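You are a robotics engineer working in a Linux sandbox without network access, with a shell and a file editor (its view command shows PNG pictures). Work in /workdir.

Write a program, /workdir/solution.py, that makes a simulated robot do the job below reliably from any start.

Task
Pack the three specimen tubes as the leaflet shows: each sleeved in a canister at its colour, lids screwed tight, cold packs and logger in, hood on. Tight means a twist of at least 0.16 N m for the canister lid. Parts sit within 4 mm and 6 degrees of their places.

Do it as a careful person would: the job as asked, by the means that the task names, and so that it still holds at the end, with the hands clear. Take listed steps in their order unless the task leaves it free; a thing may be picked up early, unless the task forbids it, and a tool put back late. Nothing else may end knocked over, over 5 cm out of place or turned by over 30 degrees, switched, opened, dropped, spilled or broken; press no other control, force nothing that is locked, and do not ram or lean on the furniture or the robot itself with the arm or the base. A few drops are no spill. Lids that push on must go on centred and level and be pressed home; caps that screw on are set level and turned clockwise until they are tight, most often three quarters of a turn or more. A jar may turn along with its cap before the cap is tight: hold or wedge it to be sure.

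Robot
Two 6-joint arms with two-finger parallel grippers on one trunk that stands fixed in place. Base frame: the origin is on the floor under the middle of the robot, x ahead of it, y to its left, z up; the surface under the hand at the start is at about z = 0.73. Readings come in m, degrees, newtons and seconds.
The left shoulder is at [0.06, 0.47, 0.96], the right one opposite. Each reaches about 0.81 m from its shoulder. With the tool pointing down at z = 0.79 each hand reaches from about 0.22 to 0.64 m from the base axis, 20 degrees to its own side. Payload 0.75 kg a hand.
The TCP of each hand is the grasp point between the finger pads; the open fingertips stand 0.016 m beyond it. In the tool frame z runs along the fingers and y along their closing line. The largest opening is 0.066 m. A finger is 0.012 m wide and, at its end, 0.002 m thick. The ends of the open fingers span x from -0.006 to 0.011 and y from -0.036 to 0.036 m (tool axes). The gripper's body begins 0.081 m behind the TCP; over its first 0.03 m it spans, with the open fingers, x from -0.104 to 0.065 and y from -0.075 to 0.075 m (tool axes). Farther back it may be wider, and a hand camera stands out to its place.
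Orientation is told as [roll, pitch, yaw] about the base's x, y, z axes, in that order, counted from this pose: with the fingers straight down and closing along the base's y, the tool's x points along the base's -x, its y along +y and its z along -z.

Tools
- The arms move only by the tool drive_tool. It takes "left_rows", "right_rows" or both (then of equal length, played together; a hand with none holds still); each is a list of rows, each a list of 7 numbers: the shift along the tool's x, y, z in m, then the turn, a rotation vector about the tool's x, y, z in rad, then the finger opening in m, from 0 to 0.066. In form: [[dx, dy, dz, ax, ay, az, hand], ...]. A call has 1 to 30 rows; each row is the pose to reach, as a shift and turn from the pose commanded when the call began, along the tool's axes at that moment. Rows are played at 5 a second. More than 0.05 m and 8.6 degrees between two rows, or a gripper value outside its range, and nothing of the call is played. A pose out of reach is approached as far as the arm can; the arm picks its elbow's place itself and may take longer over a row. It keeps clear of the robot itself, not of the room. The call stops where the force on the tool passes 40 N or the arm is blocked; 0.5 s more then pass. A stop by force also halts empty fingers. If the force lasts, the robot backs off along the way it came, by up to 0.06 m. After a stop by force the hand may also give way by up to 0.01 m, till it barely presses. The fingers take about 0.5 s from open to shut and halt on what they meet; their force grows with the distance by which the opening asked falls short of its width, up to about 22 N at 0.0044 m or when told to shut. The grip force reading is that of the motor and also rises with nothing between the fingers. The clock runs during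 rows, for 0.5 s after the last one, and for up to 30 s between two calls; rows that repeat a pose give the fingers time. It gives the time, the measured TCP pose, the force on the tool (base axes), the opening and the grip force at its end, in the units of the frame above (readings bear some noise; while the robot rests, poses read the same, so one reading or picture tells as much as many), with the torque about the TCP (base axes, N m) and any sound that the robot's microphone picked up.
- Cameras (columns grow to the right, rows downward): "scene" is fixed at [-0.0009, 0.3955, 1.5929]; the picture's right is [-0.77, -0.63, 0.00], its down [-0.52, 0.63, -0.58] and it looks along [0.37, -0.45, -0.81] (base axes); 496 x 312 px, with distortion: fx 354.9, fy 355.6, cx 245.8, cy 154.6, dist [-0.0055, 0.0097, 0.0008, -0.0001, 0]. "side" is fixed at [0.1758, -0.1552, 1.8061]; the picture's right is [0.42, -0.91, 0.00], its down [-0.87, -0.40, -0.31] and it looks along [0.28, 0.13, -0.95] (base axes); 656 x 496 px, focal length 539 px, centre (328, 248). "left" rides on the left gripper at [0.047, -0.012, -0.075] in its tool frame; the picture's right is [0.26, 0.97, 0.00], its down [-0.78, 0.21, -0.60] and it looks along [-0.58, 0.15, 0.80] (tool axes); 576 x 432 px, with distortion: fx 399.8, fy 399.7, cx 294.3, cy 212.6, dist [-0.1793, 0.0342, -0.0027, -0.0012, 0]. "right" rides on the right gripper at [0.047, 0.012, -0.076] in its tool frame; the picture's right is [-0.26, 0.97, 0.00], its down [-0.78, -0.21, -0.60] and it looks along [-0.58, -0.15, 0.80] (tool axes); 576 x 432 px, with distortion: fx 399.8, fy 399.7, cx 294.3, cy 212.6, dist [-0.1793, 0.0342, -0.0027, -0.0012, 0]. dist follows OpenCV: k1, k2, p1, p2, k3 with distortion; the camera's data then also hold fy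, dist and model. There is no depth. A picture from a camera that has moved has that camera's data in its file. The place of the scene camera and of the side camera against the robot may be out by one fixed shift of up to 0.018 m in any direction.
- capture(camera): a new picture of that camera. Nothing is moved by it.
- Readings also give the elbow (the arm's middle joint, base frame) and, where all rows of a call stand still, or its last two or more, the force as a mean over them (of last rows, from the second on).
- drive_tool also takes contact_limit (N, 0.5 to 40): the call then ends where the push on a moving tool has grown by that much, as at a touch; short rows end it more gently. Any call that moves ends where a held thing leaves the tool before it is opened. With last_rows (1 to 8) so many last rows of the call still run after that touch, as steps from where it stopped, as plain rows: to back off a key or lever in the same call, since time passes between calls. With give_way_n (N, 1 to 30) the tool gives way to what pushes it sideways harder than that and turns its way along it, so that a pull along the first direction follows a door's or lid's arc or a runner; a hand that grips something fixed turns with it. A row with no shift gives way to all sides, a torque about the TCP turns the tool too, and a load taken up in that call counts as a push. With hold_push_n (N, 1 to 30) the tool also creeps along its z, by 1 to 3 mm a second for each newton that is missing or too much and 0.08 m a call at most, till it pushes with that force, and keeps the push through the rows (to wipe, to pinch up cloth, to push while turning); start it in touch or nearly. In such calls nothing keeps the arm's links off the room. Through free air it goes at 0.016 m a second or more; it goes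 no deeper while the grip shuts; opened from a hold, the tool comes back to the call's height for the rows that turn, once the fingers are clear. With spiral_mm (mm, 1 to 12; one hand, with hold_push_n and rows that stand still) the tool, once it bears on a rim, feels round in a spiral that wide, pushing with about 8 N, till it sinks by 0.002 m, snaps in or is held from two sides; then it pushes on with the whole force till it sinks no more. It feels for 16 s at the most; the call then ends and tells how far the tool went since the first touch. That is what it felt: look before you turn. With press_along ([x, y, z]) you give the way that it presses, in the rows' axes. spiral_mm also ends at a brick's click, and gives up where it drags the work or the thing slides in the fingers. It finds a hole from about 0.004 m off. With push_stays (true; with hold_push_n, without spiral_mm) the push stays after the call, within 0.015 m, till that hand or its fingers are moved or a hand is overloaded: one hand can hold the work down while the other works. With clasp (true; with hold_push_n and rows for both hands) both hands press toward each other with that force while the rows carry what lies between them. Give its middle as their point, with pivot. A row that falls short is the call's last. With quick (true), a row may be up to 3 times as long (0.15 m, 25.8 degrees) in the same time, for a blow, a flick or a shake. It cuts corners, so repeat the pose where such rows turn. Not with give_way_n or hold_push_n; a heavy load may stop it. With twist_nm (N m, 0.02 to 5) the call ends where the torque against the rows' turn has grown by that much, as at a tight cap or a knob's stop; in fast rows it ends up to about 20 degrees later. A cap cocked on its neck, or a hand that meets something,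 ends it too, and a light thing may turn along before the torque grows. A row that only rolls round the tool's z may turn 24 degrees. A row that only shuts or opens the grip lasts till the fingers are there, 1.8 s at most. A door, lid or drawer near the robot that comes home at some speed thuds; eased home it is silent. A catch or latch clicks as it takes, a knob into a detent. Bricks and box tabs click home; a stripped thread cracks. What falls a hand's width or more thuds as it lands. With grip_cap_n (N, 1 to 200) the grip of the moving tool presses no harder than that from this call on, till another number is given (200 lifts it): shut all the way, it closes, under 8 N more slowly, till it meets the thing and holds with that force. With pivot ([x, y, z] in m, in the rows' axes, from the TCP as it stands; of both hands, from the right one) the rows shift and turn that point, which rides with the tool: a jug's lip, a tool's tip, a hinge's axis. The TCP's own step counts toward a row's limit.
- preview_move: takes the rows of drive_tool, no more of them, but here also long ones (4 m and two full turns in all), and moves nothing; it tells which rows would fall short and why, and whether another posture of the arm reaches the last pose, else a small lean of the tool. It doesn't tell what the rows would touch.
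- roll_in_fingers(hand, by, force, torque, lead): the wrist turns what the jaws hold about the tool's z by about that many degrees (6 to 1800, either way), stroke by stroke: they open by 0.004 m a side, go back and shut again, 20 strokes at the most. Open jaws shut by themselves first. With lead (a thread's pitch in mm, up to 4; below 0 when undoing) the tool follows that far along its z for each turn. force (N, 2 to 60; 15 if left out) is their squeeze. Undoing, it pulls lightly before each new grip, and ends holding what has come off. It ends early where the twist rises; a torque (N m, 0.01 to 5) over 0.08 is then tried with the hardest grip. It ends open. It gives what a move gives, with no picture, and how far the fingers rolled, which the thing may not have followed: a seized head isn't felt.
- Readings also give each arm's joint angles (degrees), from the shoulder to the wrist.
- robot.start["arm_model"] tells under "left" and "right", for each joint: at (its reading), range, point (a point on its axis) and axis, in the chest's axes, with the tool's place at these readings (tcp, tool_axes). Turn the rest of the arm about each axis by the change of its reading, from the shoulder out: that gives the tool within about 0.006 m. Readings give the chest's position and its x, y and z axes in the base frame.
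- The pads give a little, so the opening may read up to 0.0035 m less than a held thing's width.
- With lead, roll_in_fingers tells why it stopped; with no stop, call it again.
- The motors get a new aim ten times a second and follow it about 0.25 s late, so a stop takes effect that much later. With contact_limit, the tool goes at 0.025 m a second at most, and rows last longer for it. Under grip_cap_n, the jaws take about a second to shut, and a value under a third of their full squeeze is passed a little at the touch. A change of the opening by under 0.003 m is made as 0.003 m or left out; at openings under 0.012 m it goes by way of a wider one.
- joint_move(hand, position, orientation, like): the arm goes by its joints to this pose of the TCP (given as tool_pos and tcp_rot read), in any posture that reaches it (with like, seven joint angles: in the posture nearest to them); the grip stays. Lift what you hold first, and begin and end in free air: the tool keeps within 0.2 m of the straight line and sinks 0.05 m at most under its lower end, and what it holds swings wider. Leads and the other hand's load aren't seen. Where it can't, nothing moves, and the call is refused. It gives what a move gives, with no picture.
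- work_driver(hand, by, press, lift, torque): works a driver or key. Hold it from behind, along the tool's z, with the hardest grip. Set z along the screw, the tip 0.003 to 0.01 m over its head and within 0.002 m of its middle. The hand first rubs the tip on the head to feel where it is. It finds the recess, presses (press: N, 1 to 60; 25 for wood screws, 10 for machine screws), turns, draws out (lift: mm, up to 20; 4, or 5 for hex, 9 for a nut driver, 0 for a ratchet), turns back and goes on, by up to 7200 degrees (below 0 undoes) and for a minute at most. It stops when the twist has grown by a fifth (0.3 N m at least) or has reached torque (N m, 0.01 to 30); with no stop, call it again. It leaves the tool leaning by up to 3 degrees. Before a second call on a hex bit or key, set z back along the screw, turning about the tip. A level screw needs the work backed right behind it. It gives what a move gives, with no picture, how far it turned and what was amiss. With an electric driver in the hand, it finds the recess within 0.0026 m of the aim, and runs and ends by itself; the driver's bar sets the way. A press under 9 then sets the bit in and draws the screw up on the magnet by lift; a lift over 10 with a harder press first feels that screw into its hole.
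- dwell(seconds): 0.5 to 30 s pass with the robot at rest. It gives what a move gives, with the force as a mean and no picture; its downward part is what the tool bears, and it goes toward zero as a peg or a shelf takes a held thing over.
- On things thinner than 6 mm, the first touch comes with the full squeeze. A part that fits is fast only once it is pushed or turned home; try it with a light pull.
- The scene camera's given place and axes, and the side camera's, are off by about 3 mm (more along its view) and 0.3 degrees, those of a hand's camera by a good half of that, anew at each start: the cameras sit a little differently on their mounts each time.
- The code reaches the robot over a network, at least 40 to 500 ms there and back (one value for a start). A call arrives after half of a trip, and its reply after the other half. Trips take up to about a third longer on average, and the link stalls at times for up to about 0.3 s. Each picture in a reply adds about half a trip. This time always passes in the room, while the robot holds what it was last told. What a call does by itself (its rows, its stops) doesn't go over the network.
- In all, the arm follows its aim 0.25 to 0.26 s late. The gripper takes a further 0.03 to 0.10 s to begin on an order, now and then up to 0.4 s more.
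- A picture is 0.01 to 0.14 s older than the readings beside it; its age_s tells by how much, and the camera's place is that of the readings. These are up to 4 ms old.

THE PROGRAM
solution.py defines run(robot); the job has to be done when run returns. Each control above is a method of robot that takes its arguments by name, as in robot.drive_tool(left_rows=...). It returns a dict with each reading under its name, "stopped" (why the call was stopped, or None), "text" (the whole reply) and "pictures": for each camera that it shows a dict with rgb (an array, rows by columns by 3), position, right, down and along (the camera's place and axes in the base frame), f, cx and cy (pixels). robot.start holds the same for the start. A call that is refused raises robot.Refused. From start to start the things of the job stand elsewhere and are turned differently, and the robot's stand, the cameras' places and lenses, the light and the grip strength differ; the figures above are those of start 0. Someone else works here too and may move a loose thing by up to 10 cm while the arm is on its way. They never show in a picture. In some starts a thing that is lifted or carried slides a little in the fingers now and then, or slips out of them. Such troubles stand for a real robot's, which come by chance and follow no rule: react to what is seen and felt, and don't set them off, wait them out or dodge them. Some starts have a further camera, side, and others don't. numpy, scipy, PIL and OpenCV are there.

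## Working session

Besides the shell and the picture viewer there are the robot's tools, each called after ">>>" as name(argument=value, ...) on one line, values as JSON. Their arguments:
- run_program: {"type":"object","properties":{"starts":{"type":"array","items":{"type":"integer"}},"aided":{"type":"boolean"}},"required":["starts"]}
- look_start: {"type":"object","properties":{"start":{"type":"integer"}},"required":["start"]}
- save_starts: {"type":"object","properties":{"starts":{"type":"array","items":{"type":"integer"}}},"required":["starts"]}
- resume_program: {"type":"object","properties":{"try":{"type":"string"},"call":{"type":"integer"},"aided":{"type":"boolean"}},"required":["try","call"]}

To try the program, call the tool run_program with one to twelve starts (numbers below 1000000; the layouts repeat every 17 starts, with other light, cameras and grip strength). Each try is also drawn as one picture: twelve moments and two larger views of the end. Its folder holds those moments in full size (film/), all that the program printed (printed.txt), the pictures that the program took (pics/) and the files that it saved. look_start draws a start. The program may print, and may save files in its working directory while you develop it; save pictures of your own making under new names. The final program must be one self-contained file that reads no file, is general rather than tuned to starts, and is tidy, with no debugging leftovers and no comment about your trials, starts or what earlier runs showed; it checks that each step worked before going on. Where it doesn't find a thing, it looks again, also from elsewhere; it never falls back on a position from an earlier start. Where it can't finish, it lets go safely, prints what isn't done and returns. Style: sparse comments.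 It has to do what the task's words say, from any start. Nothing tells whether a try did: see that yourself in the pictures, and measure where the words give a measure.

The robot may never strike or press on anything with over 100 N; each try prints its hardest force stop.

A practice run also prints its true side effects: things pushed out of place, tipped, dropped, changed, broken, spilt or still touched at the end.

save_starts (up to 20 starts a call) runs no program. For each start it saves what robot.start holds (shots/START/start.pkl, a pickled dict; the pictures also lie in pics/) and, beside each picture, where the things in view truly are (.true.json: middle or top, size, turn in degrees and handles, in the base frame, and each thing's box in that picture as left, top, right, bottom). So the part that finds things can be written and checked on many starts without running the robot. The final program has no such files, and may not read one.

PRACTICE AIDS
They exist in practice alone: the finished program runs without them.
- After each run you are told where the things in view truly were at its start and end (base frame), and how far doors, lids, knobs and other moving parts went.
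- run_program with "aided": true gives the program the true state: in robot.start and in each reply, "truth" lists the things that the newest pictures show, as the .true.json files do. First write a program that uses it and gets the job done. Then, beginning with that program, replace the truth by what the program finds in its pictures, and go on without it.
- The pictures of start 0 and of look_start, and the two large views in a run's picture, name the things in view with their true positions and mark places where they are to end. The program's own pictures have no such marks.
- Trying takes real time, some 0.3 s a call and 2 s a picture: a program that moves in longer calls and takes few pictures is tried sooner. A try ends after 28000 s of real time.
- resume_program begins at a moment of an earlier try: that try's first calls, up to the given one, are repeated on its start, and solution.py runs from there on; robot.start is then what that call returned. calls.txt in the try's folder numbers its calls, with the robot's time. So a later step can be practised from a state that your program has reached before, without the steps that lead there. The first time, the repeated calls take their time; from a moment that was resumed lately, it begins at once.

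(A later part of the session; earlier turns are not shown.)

View /workdir/o.png

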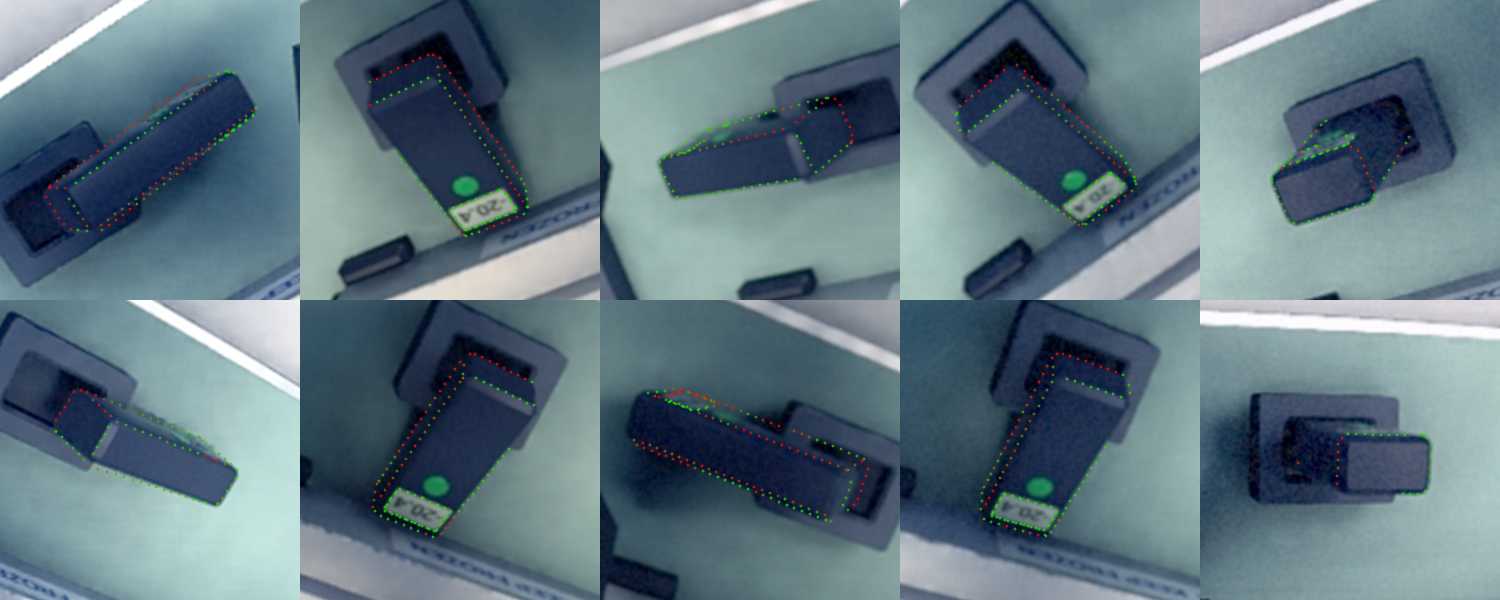

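```bash
cd /workdir && ls && wc -l src/*.py && cat src/e_see.py
```

```text
G.json
a.txt
b.txt
build.py
cal1.pkl
cal1.py
cal2.py
cal3.py
cal4.py
cal5.py
case9.pkl
cs.py
dev.py
dry.py
ed.py
ev.py
fake.py
fe.py
fz.py
geo0.py
h.py
hd.py
hd2.py
hd3.py
hot.py
kin.pkl
lg.py
mont.py
n.sh
o.png
old_a_kin.py
old_b_shape.py
pics
probe.py
pv.py
q.py
q2.py
q3.py
q4.py
q5.py
q6.py
q7.py
q8.py
q9.py
rp.py
ru.py
ru2.py
runs
s28.pkl
shots
solution.py
src
start0
sv.pkl
sv.py
sv2.py
sv3.py
t.py
t2.py
t3.py
tlib.py
tr.py
up.py
v
x1.py
x2.py
x3.py
x4.py
x5.py
x6.py
x7.py
x8.py
z2.py
   189 src/a_kin.py
   309 src/b_shape.py
   184 src/c_model.py
   250 src/d_arm.py
   504 src/e_see.py
   486 src/f_plan.py
   634 src/g_job.py
    63 src/z_dev.py
  2619 total


# ---------------------------------------------------------------- seeing

TABLE_HEIGHT = 0.73
ZONE = np.array([[-0.275, -0.56], [0.15, 0.52]])
ON_TABLE = np.array([[TABLE_FRONT * MM, ZONE[0, 1] - 0.03], [ZONE[1, 0], TABLE_LEFT * MM + 0.004]])
LEVELS = vec(0, MAT_TOP, RACK_FLOOR, TRAY_FLOOR, TRAY_TOP) * MM
LOOSE = covariance((3, 3, 3), (6, 6, 6))
HOLLOW = 0.125
HP, SG, AR, NC = 0.9, 6, 0.5, 10
SLID = covariance((2.5, 2.5, 0.2), (0.3, 0.3, 5))


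def overhead(pic, xs, ys, z):
    """Pixels and tones of a level plane."""
    uv = pic.project(grid(xs, ys, [z])).reshape(len(xs), len(ys), 2)
    return uv, tone(pic.sample(uv)).astype(np.float32)


def find_bench(pic):
    """The world's pose in the base frame, from the green mat and the tray's holes, and how well they match."""
    cell = 0.004
    xs, ys = np.arange(-0.1, 1.05, cell), np.arange(-0.9, 0.9, cell)
    uv, shade = overhead(pic, xs, ys, TABLE_HEIGHT + MAT_TOP * MM)
    green = np.clip((shade[..., 2] / 2 - 0.75 * shade[..., 1] - 0.05) / 0.06, 0, 1) * pic.within(uv)
    light = np.maximum(overhead(pic, xs, ys, TABLE_HEIGHT + TRAY_TOP * MM)[1][..., 0], 4.4)
    cells = grid(np.arange(-75, 76), np.arange(-125, 126), [0]) * cell
    best = (-1, None)
    for yaw in np.arange(-20, 20.1, 1) * DEG:
        local = cells @ rz(yaw)
        beyond = MAT.shape.solids[0].distance(local + MAT_TOP * MM * EZ)
        tray = (np.abs(local[:, :2]) < (0.074, 0.111)).all(1)
        mat = np.where(tray, -1.0, np.where(beyond < 1e-6, 1.0, -2.0 * (beyond < 0.05)))
        face = np.min([hole.distance(local[tray] + 0.05 * EZ) for hole in tray_shape(COLOURS).holes], 0) > 0.001
        holes = np.zeros(len(cells))
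        holes[tray] = face - face.mean()
        mat, holes = (t.reshape(151, 251).astype(np.float32) for t in (mat, holes))
        score = (cv2.matchTemplate(green.astype(np.float32), mat, cv2.TM_CCORR) / np.sum(mat > 0)
                 + cv2.matchTemplate(light, holes, cv2.TM_CCORR) / np.sum(holes ** 2) / 2)
        i, j = np.unravel_index(score.argmax(), score.shape)
        if score[i, j] > best[0]:
            best = (score[i, j], pose((xs[i + 75], ys[j + 125], TABLE_HEIGHT), rz(yaw)))
    return best[1], best[0]


def likeness(seen, expected):
    chroma = 0.16 + 0.3 * norm(expected[..., 1:])
    d = seen - expected
    light = d[..., 0] / np.where(d[..., 0] < 0, 0.8, 0.6)
    return np.exp(-0.5 * (light ** 2 + (norm(d[..., 1:]) / chroma) ** 2))


def resting(kind, up):
    T = levelled(pose(), up if up[2] > -1 else unit(up + 1e-9 * EY))
    return shifted(T, kind.height(T) * EZ)


def ground(xy):
    """Height of what a part would lie on."""
    x, y = xy[..., 0] / MM, xy[..., 1] / MM
    mat = (x > MAT_X[0]) & (x < MAT_X[1]) & (y > MAT_Y[0]) & (y < MAT_Y[1])
    return np.where((np.abs(x) < 76) & (np.abs(y) < 113), TRAY_TOP, mat * MAT_TOP) * MM


class Sight:
    """What is known of the bench, and the ways to learn more from pictures."""

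    def __init__(self):
        self.tray = Body(tray_shape(COLOURS), slop=0.25 * MM)
        self.fixtures = [self.tray, MAT, TABLE] + RACKS
        self.parts = []
        self.stencils = {}

    def bodies(self, pic, *extra):
        return list(dict.fromkeys(self.fixtures + self.parts + pic.screens + list(extra)))

    def look(self, arm):
        """A picture from the hand's camera, placed by the fixtures that it shows."""
        pic = Picture(arm.robot.capture(camera=arm.name)['pictures'][arm.name])
        arm.sharpen(pic.read @ inv(arm.read_mount), 0.01)
        self.place_camera(pic, arm)
        return pic

    def place_camera(self, pic, arm):
        pic.q = arm.q
        expected, H = arm.camera(arm.q)
        doubt = H @ arm.doubt @ H.T + VIEW_NOISE
        prior = np.linalg.inv(doubt)
        others = arm.other.bodies(grow=4.0)
        own = gripper_shape(round(arm.width, 3), 2.5)

        def put(T):
            pic.T, pic.screens = T, others + [Body(own, T @ inv(arm.mount))]

        put(expected)
        spread = pic.f[0] * (np.trace(doubt[3:, 3:]) + np.trace(doubt[:3, :3]) / 0.09) ** 0.5
        wide = spread > 10
        fits = []
        for T in self.sweep(pic, min(2 * spread, 72)) if wide else [expected]:
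            put(T)
            stages = [covariance(5, 0.7), covariance(2.5, 0.3), covariance(1, 0.1)] if wide else [doubt]
            for stage in stages:
                outline = Outline(pic, self.bodies(pic), self.fixtures, 7.0)
                if len(outline) < 25:
                    break
                d, A, support = align([(outline, -outline.rates(pic, pic.T[:3, 3]), pic)], prior,
                                      gap(pic.T, expected), stage)
                put(nudged(pic.T, d))
            else:
                fits.append((support.mean(), support.sum(), pic.T, A))
        pic.support, count, T, A = max(fits, key=lambda fit: fit[0], default=(0, 0, expected, None))
        pic.sure = pic.support > 0.4 and count > (60 if wide else 15)
        put(T if pic.sure else expected)
        if pic.sure:
            arm.learn(arm.q, T, A, prior @ gap(T, expected))

    def sweep(self, pic, reach):
        """The likeliest camera poses, by sliding and rolling the fixtures' outline over the picture."""
        outline = Outline(pic, self.bodies(pic), self.fixtures, 10.0)
        if len(outline) < 25:
            return []
        shade = tone(cv2.GaussianBlur(pic.rgb.astype(np.float32), (0, 0), 2)).astype(np.float32)
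        slopes = [cv2.Sobel(shade, -1, 1, 0), cv2.Sobel(shade, -1, 0, 1)]
        shifts = grid(*[np.arange(-reach, reach + 1, 3)] * 2)
        found = []
        for roll in np.arange(-4, 4.1) * min(reach / 30, 2) * DEG:
            T = pic.T @ pose(R=rz(roll))
            uv = pic.project(outline.pts, T)[:, None] + shifts
            rise = sum(np.einsum('nkc,nc->nk', pic.sample(uv, slope), unit(outline.step) * outline.normal[:, k:k + 1])
                       for k, slope in enumerate(slopes))
            score = (np.tanh(1.5 * rise) * pic.within(uv)).sum(0)
            du, dv = shifts[score.argmax()] / pic.f
            found.append((score.max(), T @ pose(R=ry(-du) @ rx(dv))))
        return [T for _, T in sorted(found, key=lambda f: -f[0])[:3]]

    def fit(self, part, pics, doubt, rounds=2):
        """Moves a part to where its edges show; returns how well they do on all sides of it."""
        start, prior = part.T, np.linalg.inv(doubt)
        for k in range(rounds):
            outlines = [(Outline(pic, self.bodies(pic, part), [part], 4.0, part in self.parts), pic) for pic in pics]
            terms = [(o, o.rates(pic, part.at), pic) for o, pic in outlines if len(o) > 5]
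            part.seen = sum(len(term[0]) for term in terms)
            if part.seen < 12:
                return 0.0
            d, A, support = align(terms, prior, gap(part.T, start), doubt * 0.3 ** k)
            part.T, part.doubt = nudged(part.T, d), np.linalg.inv(A + prior)
        support = support * np.concatenate([np.ones(len(o)) if pic.mask is None else
                                            pic.sample(o.uv[None], pic.mask)[0] / 100 for o, _, pic in terms])
        outward = unit(np.vstack([J[:, :3] * np.sign(np.sum(J[:, :3] * (o.pts - part.at), 1))[:, None]
                                  for o, J, _ in terms])) @ part.T[:3, :3]
        sides = np.maximum(np.c_[outward, -outward], 0) ** 4
        shares = (support @ sides + support.mean()) / (sides.sum(0) + 1)
        return float(np.exp(np.log(shares + 1e-3).mean()))

    def colour_match(self, part, pics):
        """How well the pixels that a part should cover have its colours."""
        found = []
        for pic in pics:
            uv = pic.project(apply(part.T, part.shape.corners))
            uv = uv if uv.min() > -900 else np.array([(0, 0), (pic.w, pic.h)])
            lo, hi = np.maximum(uv.min(0), 2), np.minimum(uv.max(0), (pic.w - 3, pic.h - 3))
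            if (hi - lo).min() > 4:
                uv = grid(*(np.linspace(a, b, 22) for a, b in zip(lo, hi)))
                bodies = self.bodies(pic, part)
                _, colour, who = trace(bodies, pic.T[:3, 3], pic.rays(uv))
                on = who == bodies.index(part)
                found.append(likeness(tone(pic.sample(uv[None])[0]), tone(colour))[on])
        return np.concatenate(found).mean() if sum(map(len, found)) else 0.0

    def rest(self, part, pics):
        """Sets a part level on the surface under it where the pictures agree with that."""
        up = max(np.vstack([EYE, -EYE]), key=lambda axis: part.T[2, :3] @ axis)
        if part.kind.round and abs(up[2]) < 1:
            up = unit(part.T[2, :3] * (1, 1, 0))
        T = levelled(part.T, up)
        foot = T[2, 3] - part.kind.height(T)
        under = ground(apply(T, part.kind.skin * 0.8))
        sunk = [z for z in LEVELS[2:4] if any(norm(T[:2, 3] - vec(*p) * MM) < 0.004
                                              for p in (POCKETS + SLOTS + [LOGGER_SLOT] if z > 0.02 else
                                                        TUBE_HOLES + RACK_SLOTS + [STAND]))]
        floor = sunk[0] if sunk and foot < sunk[0] + 0.01 else under.max()
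        tilt = between(part.T[2, :3], up)
        if abs(foot - floor) < 4 * MM and tilt < (5 if sunk or np.ptp(under) == 0 else 2.5) * DEG:
            part.T = shifted(T, (floor - foot) * EZ)
            return self.fit(part, pics, SLID)
        propped = np.ptp(under) > 0 or clearance(apply(part.T, part.kind.skin), 0.0, RACKS + [self.tray]
                                                 + [p for p in self.parts if p is not part]) < 4 * MM
        return self.fit(part, pics, LOOSE * 0.3) * (0.9 if propped else 0.6)

    def judge(self, kind, T, pics):
        """A part fitted from a rough pose, and its merit."""
        part = Part(kind, T)
        if self.fit(part, pics, LOOSE, 2) < 0.25:
            return 0.0, part
        edges = self.rest(part, pics)
        return edges * self.colour_match(part, pics) ** 0.5 * min(1.0, part.seen / 40), part

    def merit(self, part, pics, doubt):
        return self.fit(part, pics, doubt, 3) * self.colour_match(part, pics) ** 0.15 * min(1.0, part.seen / 40)

    def best_fit(self, part, pics, starts, doubt, favour=0.04):
        """Fits a known part from each of some poses, until one does well; the first pose is favoured."""
        found = []
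        for k, T in enumerate(starts):
            part.T = T
            merit = self.merit(part, pics, doubt)
            found.append((merit + favour * (k == 0), merit, part.T, part.seen))
            if found[-1][0] > 0.76:
                break
        _, merit, part.T, part.seen = max(found, key=lambda f: f[0])
        return merit

    def follow(self, body, pics, doubt):
        """Updates the pose of something that can only have shifted a little."""
        T = body.T
        if self.fit(body, pics, doubt) < 0.4:
            body.T = T

    def gone(self, pic):
        """The loose parts whose places a picture shows without them."""
        found = []
        for part in self.parts:
            if not part.holder and not part.placed and pic.within(pic.project(part.at), 20):
                T = part.T
                merit = self.merit(part, [pic], SLID)
                if part.seen > 50 and merit < 0.2:
                    found.append(part)
                    note('gone', part.kind.name, show(T), round(merit, 2), part.seen)  #dev
                part.T = T
        return found

    def hollowness(self, part, pics, end):
        """Evidence that an end face is open: its shade then bends on the way out from the middle."""
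        rim = (part.shape.holes[0].half[0] + part.shape.hi[0]) / 2
        spokes = rz(np.arange(96) * math.pi / 48)[:, None, :, 0] * np.linspace(rim - 0.012, rim + 0.001, 27)[:, None]
        pts = apply(part.T, spokes + end * part.kind.half * EZ)
        evidence = 0.0
        for pic in pics:
            rays, uv = pts[2::4, 1::3].reshape(-1, 3) - pic.T[:3, 3], pic.project(pts)
            clear = trace(self.bodies(pic, part), pic.T[:3, 3], unit(rays))[0] > norm(rays) - 0.004
            seen = clear.reshape(24, 9).all(1) & pic.within(uv).reshape(24, -1).all(1)
            if -end * unit(rays[0]) @ part.T[:3, 2] > 0.3 and seen.sum() > 12:
                light = tone(pic.sample(uv))[..., 0].reshape(24, 4, 9, 3).mean((1, 3))[seen]
                bend = np.median(np.ptp(light - np.linspace(light[:, 0], light[:, -1], 9).T, axis=1))
                evidence += np.clip(math.log(bend / HOLLOW + 1e-6), -1.5, 1.5)
        return evidence

    def turn_about(self, part, pics):
        """Turns a sleeve or lid end for end if its opening proves to be at the other end; returns whether it did."""
        if part.kind not in (SLEEVE, LID):
            return False
        mouth = np.sign(part.shape.holes[0].middle[2])
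        faith = part.faith + self.hollowness(part, pics, mouth) - self.hollowness(part, pics, -mouth)
        note('orient', part.kind.name, show(part.T), round(part.faith, 2), round(faith, 2))  #dev
        part.faith = min(abs(faith), 3.5)
        if faith < 0:
            part.T = part.T @ pose(R=rx(math.pi))
        return faith < 0

    def read_labels(self, pics):
        """The colours of the labels beside the three pockets."""
        def match(labels):
            spots = [grid(LABEL_X + vec(-3, 0, 3), y + vec(-10, 0, 10), [TRAY_TOP]) * MM for _, y in POCKETS]
            return sum(np.sum(pic.within(uv) * likeness(tone(pic.sample(uv)), tone(vec(*COLOURS[name]))))
                       for name, spot in zip(labels, spots) for pic in pics for uv in [pic.project(spot[None])])
        labels = max(itertools.permutations(COLOURS), key=match)
        self.tray.shape = tray_shape(labels)
        return labels

    def judge_tilted(self, kind, T, pics):
        """As judge, but a part at the mat's edge may also lean outward."""
        found = [self.judge(kind, T, pics)]
        top = T[:3, 3] + kind.height(T) * EZ
        for outward in (EX, -EX, EY, -EY):
            if kind is not HOOD and ground(top - 0.05 * outward) > ground(top + 0.01 * outward) == 0:
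                leant = turned(shifted(T, (0.004 - ground(top)) * EZ), top, rot(np.cross(EZ, outward) * 13 * DEG))
                found += [self.judge(kind, leant @ pose(R=rz(yaw * DEG)), pics)
                          for yaw in ((0, 30, 60) if kind is CANISTER and T[2, 2] > 0.5 else (0,))]
        return max(found, key=lambda j: j[0])

    def stencil(self, kind, up):
        """Pairs of points across the edges of a resting part as seen from above, their tones and their height."""
        key = (kind.name, tuple(up))
        if key not in self.stencils:
            above = Picture(dict(rgb=np.zeros((400, 400, 3)), f=1200, cx=200, cy=200, position=EZ,
                                 right=EX, down=-EY, along=-EZ))
            part = Part(kind, resting(kind, up))
            outline = Outline(above, [part, Body(MAT.shape, pose(-MAT_TOP * MM * EZ), 0.0)], [part], 3.0)
            outline.keep(norm(outline.pts[:, :2]) < 0.06)
            outline.keep(np.linspace(0, len(outline) - 1, 24).astype(int))
            across = outline.normal[:, None] * (1, -1) * vec(-2.5, 2.5)[:, None] * MM
            self.stencils[key] = (outline.pts[:, None, :2] + across, outline.sides, outline.inner,
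                                  np.median(outline.pts[:, 2]))
        return self.stencils[key]

    def unexplained(self, pic):
        """A mask of the picture that is low on known edges and parts, and nil where something is in the way."""
        bodies = self.bodies(pic)
        uv = grid(np.arange(3, pic.h, 6), np.arange(3, pic.w, 6))[:, ::-1]
        who = trace(bodies, pic.T[:3, 3], pic.rays(uv))[2]
        worth = np.array([0 if b.slop is None else 50 if b in self.parts else 100 for b in bodies] + [100], np.uint8)
        mask = cv2.resize(worth[who].reshape(pic.h // 6, -1), (pic.w, pic.h), interpolation=cv2.INTER_NEAREST)
        for u, v in Outline(pic, bodies, self.fixtures, 4.0).uv:
            cv2.circle(mask, (round(u), round(v)), 3, 50, -1)
        return mask

    def seeds(self, kind, up, pic, box, floor):
        """Scores and rough poses at which a picture may show a part that rests this way up."""
        pts, tones, inner, height = self.stencil(kind, up)
        cell, rim = 0.002, 33
        xs, ys = (np.arange(a - rim * cell, b + rim * cell, cell) for a, b in box.T)
        uv, shade = overhead(pic, xs, ys, floor + height)
        worth, shade = (pic.sample(uv, pic.mask) * pic.within(uv)).ravel() / 100, shade.reshape(-1, 3)
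        distinct, which = np.unique(tones.reshape(-1, 3).round(1) * inner.reshape(-1, 1), axis=0, return_inverse=True)
        like = np.array([likeness(shade, t) ** 0.5 if t.any() else np.ones(len(shade)) for t in distinct], np.float32)
        which = which.reshape(-1, 2)
        cells = grid(np.arange(rim, len(xs) - rim), np.arange(rim, len(ys) - rim)) @ (len(ys), 1)
        cells = cells[pic.within(uv).ravel()[cells]]

        def scores(at, steps, picked):
            total = 0.0
            for (i, j), (a, b) in zip(steps[picked], which[picked]):
                edge = np.minimum(norm(shade[at + i] - shade[at + j]) / 0.35, 1)
                total = total + like[a, at + i] * like[b, at + j] * edge * np.minimum(worth[at + i], worth[at + j])
            return total / len(steps[picked])

        found = []
        for yaw in np.arange(0, 1 if kind.round and up[2] else 90 if kind is CANISTER and up[2] else 180, 7.5) * DEG:
            steps = np.round(pts @ rz(yaw)[:2, :2].T / cell).astype(int) @ (len(ys), 1)
            colour = sum(like[a, cells + i] * like[b, cells + j] * worth[cells + i]
                         for (i, j), (a, b) in zip(steps[::4], which[::4]))
            best = cells[colour > 1.5]
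            best = best[np.argsort(-scores(best, steps, slice(1, None, 4)))[:400]]
            score = scores(best, steps, slice(None))
            for k in np.argsort(-score)[:40]:
                xy = vec(xs[best[k] // len(ys)], ys[best[k] % len(ys)])
                if score[k] > 0.25 and abs(ground(xy) - floor) < 0.01:
                    found.append((score[k], xy, yaw, up))
        return found

    def relief(self, xs, ys, without=()):
        """Heights of what is known to stand on a grid."""
        sky = vec(xs.mean(), ys.mean(), 30)
        rays = unit(grid(xs, ys, [0]) - sky)
        bodies = [b for b in self.fixtures + [p for p in self.parts if not p.holder] if b not in without]
        return np.maximum(sky[2] + rays[:, 2] * trace(bodies, sky, rays)[0], 0).reshape(len(xs), -1)

    def surprise(self, kind, pic):
        """Coarse maps of how much better than what is known each solid of a kind explains a picture, and its depth.

        What changes only slowly, as shadows do, is toned down.
        """
        bodies, shape = self.bodies(pic), (pic.h // 4, pic.w // 4)
        uv = grid(np.arange(1.5, pic.h, 4), np.arange(1.5, pic.w, 4))[:, ::-1]
        far, colour, who = trace(bodies, pic.T[:3, 3], pic.rays(uv))
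        seen = tone(cv2.resize(pic.rgb, shape[::-1], interpolation=cv2.INTER_AREA).reshape(-1, 3))
        known = np.where(who < 0, 1, likeness(seen, tone(colour)))
        maps = []
        for s in kind.shape.solids:
            like = np.maximum(likeness(seen, tone(s.top)), likeness(seen, tone(s.wall)))
            gain = np.log((like + 0.05) / (known + 0.05)).reshape(shape)
            maps.append(gain - HP * np.maximum(cv2.GaussianBlur(gain, (0, 0), SG), 0))
        return np.array(maps), far.reshape(shape)

    def rummage(self, kind, pics, box):
        """Rough poses at which the pictures may show a part that has tumbled and leans on something."""
        rng, cell, size = np.random.default_rng(0), 0.003, kind.shape.hi
        xs, ys = (np.arange(a - 0.09, b + 0.09, cell) for a, b in box.T)
        reliefs = cv2.erode(self.relief(xs, ys, RACKS), np.ones((5, 5))), cv2.dilate(self.relief(xs, ys), None)
        surprises = [self.surprise(kind, pic) for pic in pics]
        core = grid((-0.8, 0, 0.8), (-0.8, 0, 0.8), np.linspace(-0.9, 0.9, 5))
        core[:, :2] *= np.where(core[:, :2].all(1) & kind.round, 0.7, 1)[:, None]
        core *= size
        solid = np.argmin([s.distance(core) for s in kind.shape.solids], 0)

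        def rate(T):
            """Sets poses down, and tells how much of the pictures each explains."""
            T[:, :2, 3] = np.clip(T[:, :2, 3], *box)
            pts = apply(T, 1.15 * core)
            i, j = np.moveaxis(np.round((pts[..., :2] - (xs[0], ys[0])) / cell).astype(int), -1, 0)
            low, high = ((relief[i, j] - pts[..., 2]).max(1) for relief in reliefs)
            T[:, 2, 3] += np.clip(0, low - 0.002, high + 0.004)
            pts, total = apply(T, core), 0.0
            for pic, (maps, far) in zip(pics, surprises):
                uv, eye = pic.project(pts), pic.T[:3, 3]
                u, v = np.moveaxis(np.clip(uv, 0, (pic.w - 1, pic.h - 1)).astype(int) // 4, -1, 0)
                shown = pic.within(uv) & (norm(pts - eye) < far[v, u] + 0.012)
                area = np.abs(unit(T[:, :3, 3] - eye)[:, None] @ T[:, :3, :3])[:, 0] @ unit(1 / size)
                total = total + area ** AR * (maps[solid, v, u] * shown).mean(1)
            return total

        def scatter(T, count, shift, turn):
            T = T[rng.integers(len(T), size=count)]
            turns = Rotation.from_rotvec(rng.normal(0, turn * DEG, (count, 3))).as_matrix()
            return pose(T[:, :3, 3] + rng.normal(0, shift * MM, (count, 3)), turns @ T[:, :3, :3])

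        rough = scatter(pose(grid(*(np.arange(a, b, 0.005) for a, b in box.T), (0.01, 0.035))), 48000, 4, 150)
        scores, found = np.concatenate([rate(batch) for batch in np.split(rough, 12)]), []
        outlines = np.abs(rough[:, :3, :3] * size) @ np.ones(3)
        for _ in range(NC):
            k = scores.argmax()
            near = (norm(rough[:, :3, 3] - rough[k, :3, 3]) < 0.015) & (norm(outlines - outlines[k]) < 0.012)
            T, score = rough[near], scores[near]
            for keep, shift, turn in ((8, 4, 15), (25, 3, 10), (15, 2, 6), (8, 1, 3)):
                T = scatter(T[np.argsort(-score)[:keep]], 600, shift, turn)
                score = rate(T)
            found.append((score.max(), T[score.argmax()]))
            scores[near] = -np.inf
        note('rummage', kind.name, [(round(score, 2), show(T)) for score, T in found])  #dev
        return [T for score, T in found if score > max(0.1, 0.5 * max(f[0] for f in found))]

    def hunt_tumbled(self, kind, pics, box):
        """Adds a part that shows in the pictures in any pose at all."""
        def judged(T, doubt):
            part = Part(kind, T)
            self.fit(part, pics, doubt)
            merit = self.merit(part, pics, LOOSE) * self.colour_match(part, pics) ** 0.35
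            note('  tumbled', round(merit, 2), part.seen, show(part.T))  #dev
            return merit * (not self.overlaps(part)), part

        found = sorted((judged(T, 3 * LOOSE) for T in self.rummage(kind, pics, np.clip(box, *ON_TABLE))),
                       key=lambda j: -j[0])
        flips = pose(R=np.array([rx(math.pi)] + [ry(math.pi), rz(math.pi)] * (not kind.round)))
        return self.adopt(found + [judged(T, LOOSE) for _, part in found[:2] for T in part.T @ flips], 1, least=0.33)

    def overlaps(self, part, nest=()):
        core = apply(part.T, np.vstack([part.kind.skin * 0.6, np.zeros(3)]))
        return clearance(core, 0.0, [p for p in self.parts if p is not part and p not in nest]) < 0

    def adopt(self, judged, count, nest=(), least=0.38):
        found = []
        for merit, part in sorted(judged, key=lambda j: -j[0]):
            if merit > least and len(found) < count and not self.overlaps(part, nest):
                self.parts.append(part)
                found.append(part)
                part.merit = merit
                part.vague = merit < 0.45 or (part.kind in (SLEEVE, LID) and part.T[2, 2] < 0.9)
        return found

    def hunt(self, kind, count, pics, ups, box=ZONE):
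        """Adds up to count parts of a kind that show in the pictures, resting one of these ways up."""
        box, on_tray = np.clip(box, *ON_TABLE), np.clip(box, (-0.08, -0.12), (0.08, 0.12))
        seeds = []
        for pic in pics:
            pic.mask = self.unexplained(pic)
            for up, (area, floor) in itertools.product(ups, ((box, 4 * MM), (on_tray, TRAY_TOP * MM))):
                seeds += self.seeds(kind, up, pic, area, floor)
        tried, judged = [], []
        for score, xy, yaw, up in sorted(seeds, key=lambda seed: -seed[0]):
            if len(tried) >= 3 * count + 2 * len(ups):
                break
            T = pose(np.r_[xy, ground(xy)], rz(yaw)) @ resting(kind, up)
            if any(u is up and norm(xy - at) < 0.02 for at, u in tried) or self.overlaps(Part(kind, T)):
                continue
            tried.append((xy, up))
            merit, part = self.judge_tilted(kind, T, pics)
            if merit > 0.15 and kind is not HOOD and (not up[2] or len(kind.turns) == 1):
                turns = [self.judge(kind, nudged(part.T, angle * DEG * np.eye(6)[5]), pics)
                         for angle in ((90, 180, 270) if kind is LID else (180,))]
                note('  flip', round(merit, 2), [round(m, 2) for m, _ in turns])  #dev
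                merit, part = max((merit, part), *turns, key=lambda j: j[0])
            judged.append((merit, part))
            note('seed', kind.name, up, round(score, 2), round(merit, 2), show(part.T))  #dev
        for pic in pics:
            pic.mask = None
        return self.adopt(judged, count)

    def hunt_at_home(self, kind, count, pics):
        places = [pose((x * MM, y * MM, RACK_FLOOR * MM + kind.half), ACROSS) for x, y in HOMES.get(kind, [])]
        judged = [self.judge(kind, T, pics) for T in places]
        note('homes', kind.name, [(round(m, 2), round(self.colour_match(p, pics), 2)) for m, p in judged])  #dev
        return self.adopt([(merit, part) for (merit, part), T in zip(judged, places)
                           if norm(part.at - T[:3, 3]) < 4 * MM and self.cap_colour(part, pics)], count)

    def hunt_below(self, lost, pics):
        """Adds a lost part again if it has dropped straight down, or into the place that it was meant for."""
        kind, found = lost.kind, []
        floor = lost.kind.height(lost.T) + MAT_TOP * MM
        starts = [pose(np.r_[lost.at[:2], z], lost.T[:3, :3]) for z in np.arange(floor, lost.at[2] + 0.006, 0.008)[:12]]
        nest = [p for p in self.parts if p.placed and p.kind is not kind]
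        for T in starts + ([lost.goal.seated(lost)] if lost.goal else []):
            part = Part(kind, T)
            merit = self.merit(part, pics, LOOSE) * self.colour_match(part, pics) ** 0.35
            holders = self.fixtures + [p for p in self.parts if not p.holder]
            if clearance(apply(part.T, kind.skin), 0.0, holders) < 3 * MM:
                found.append((merit, part))
        note('below', kind.name, [round(m, 2) for m, _ in found])  #dev
        return self.adopt(found, 1, nest)

    def reconsider(self, part, pics):
        """Adds a part again as it best fits new pictures, whichever way up that is; None if they do not show it."""
        kind = part.kind
        rivals = self.hunt(kind, 1, pics, kind.ups, part.at[:2] + [[-0.03], [0.03]])
        self.parts = [p for p in self.parts if p not in rivals]
        merit = self.merit(part, pics, LOOSE) * self.colour_match(part, pics) ** 0.35
        note('  reconsider', round(merit, 2), [(show(p.T), round(p.merit, 2)) for p in rivals])  #dev
        nest = [p for p in self.parts if p.placed and p.kind is not kind]
        return next(iter(self.adopt([(merit + 0.05, part)] + [(p.merit, p) for p in rivals], 1, nest)), None)

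    def cap_colour(self, part, pics):
        """Whether a tube's cap has the colour of its kind; true of other parts."""
        return part.kind not in TUBES.values() or part.kind is max(
            TUBES.values(), key=lambda kind: self.colour_match(Part(kind, part.T), pics))
```

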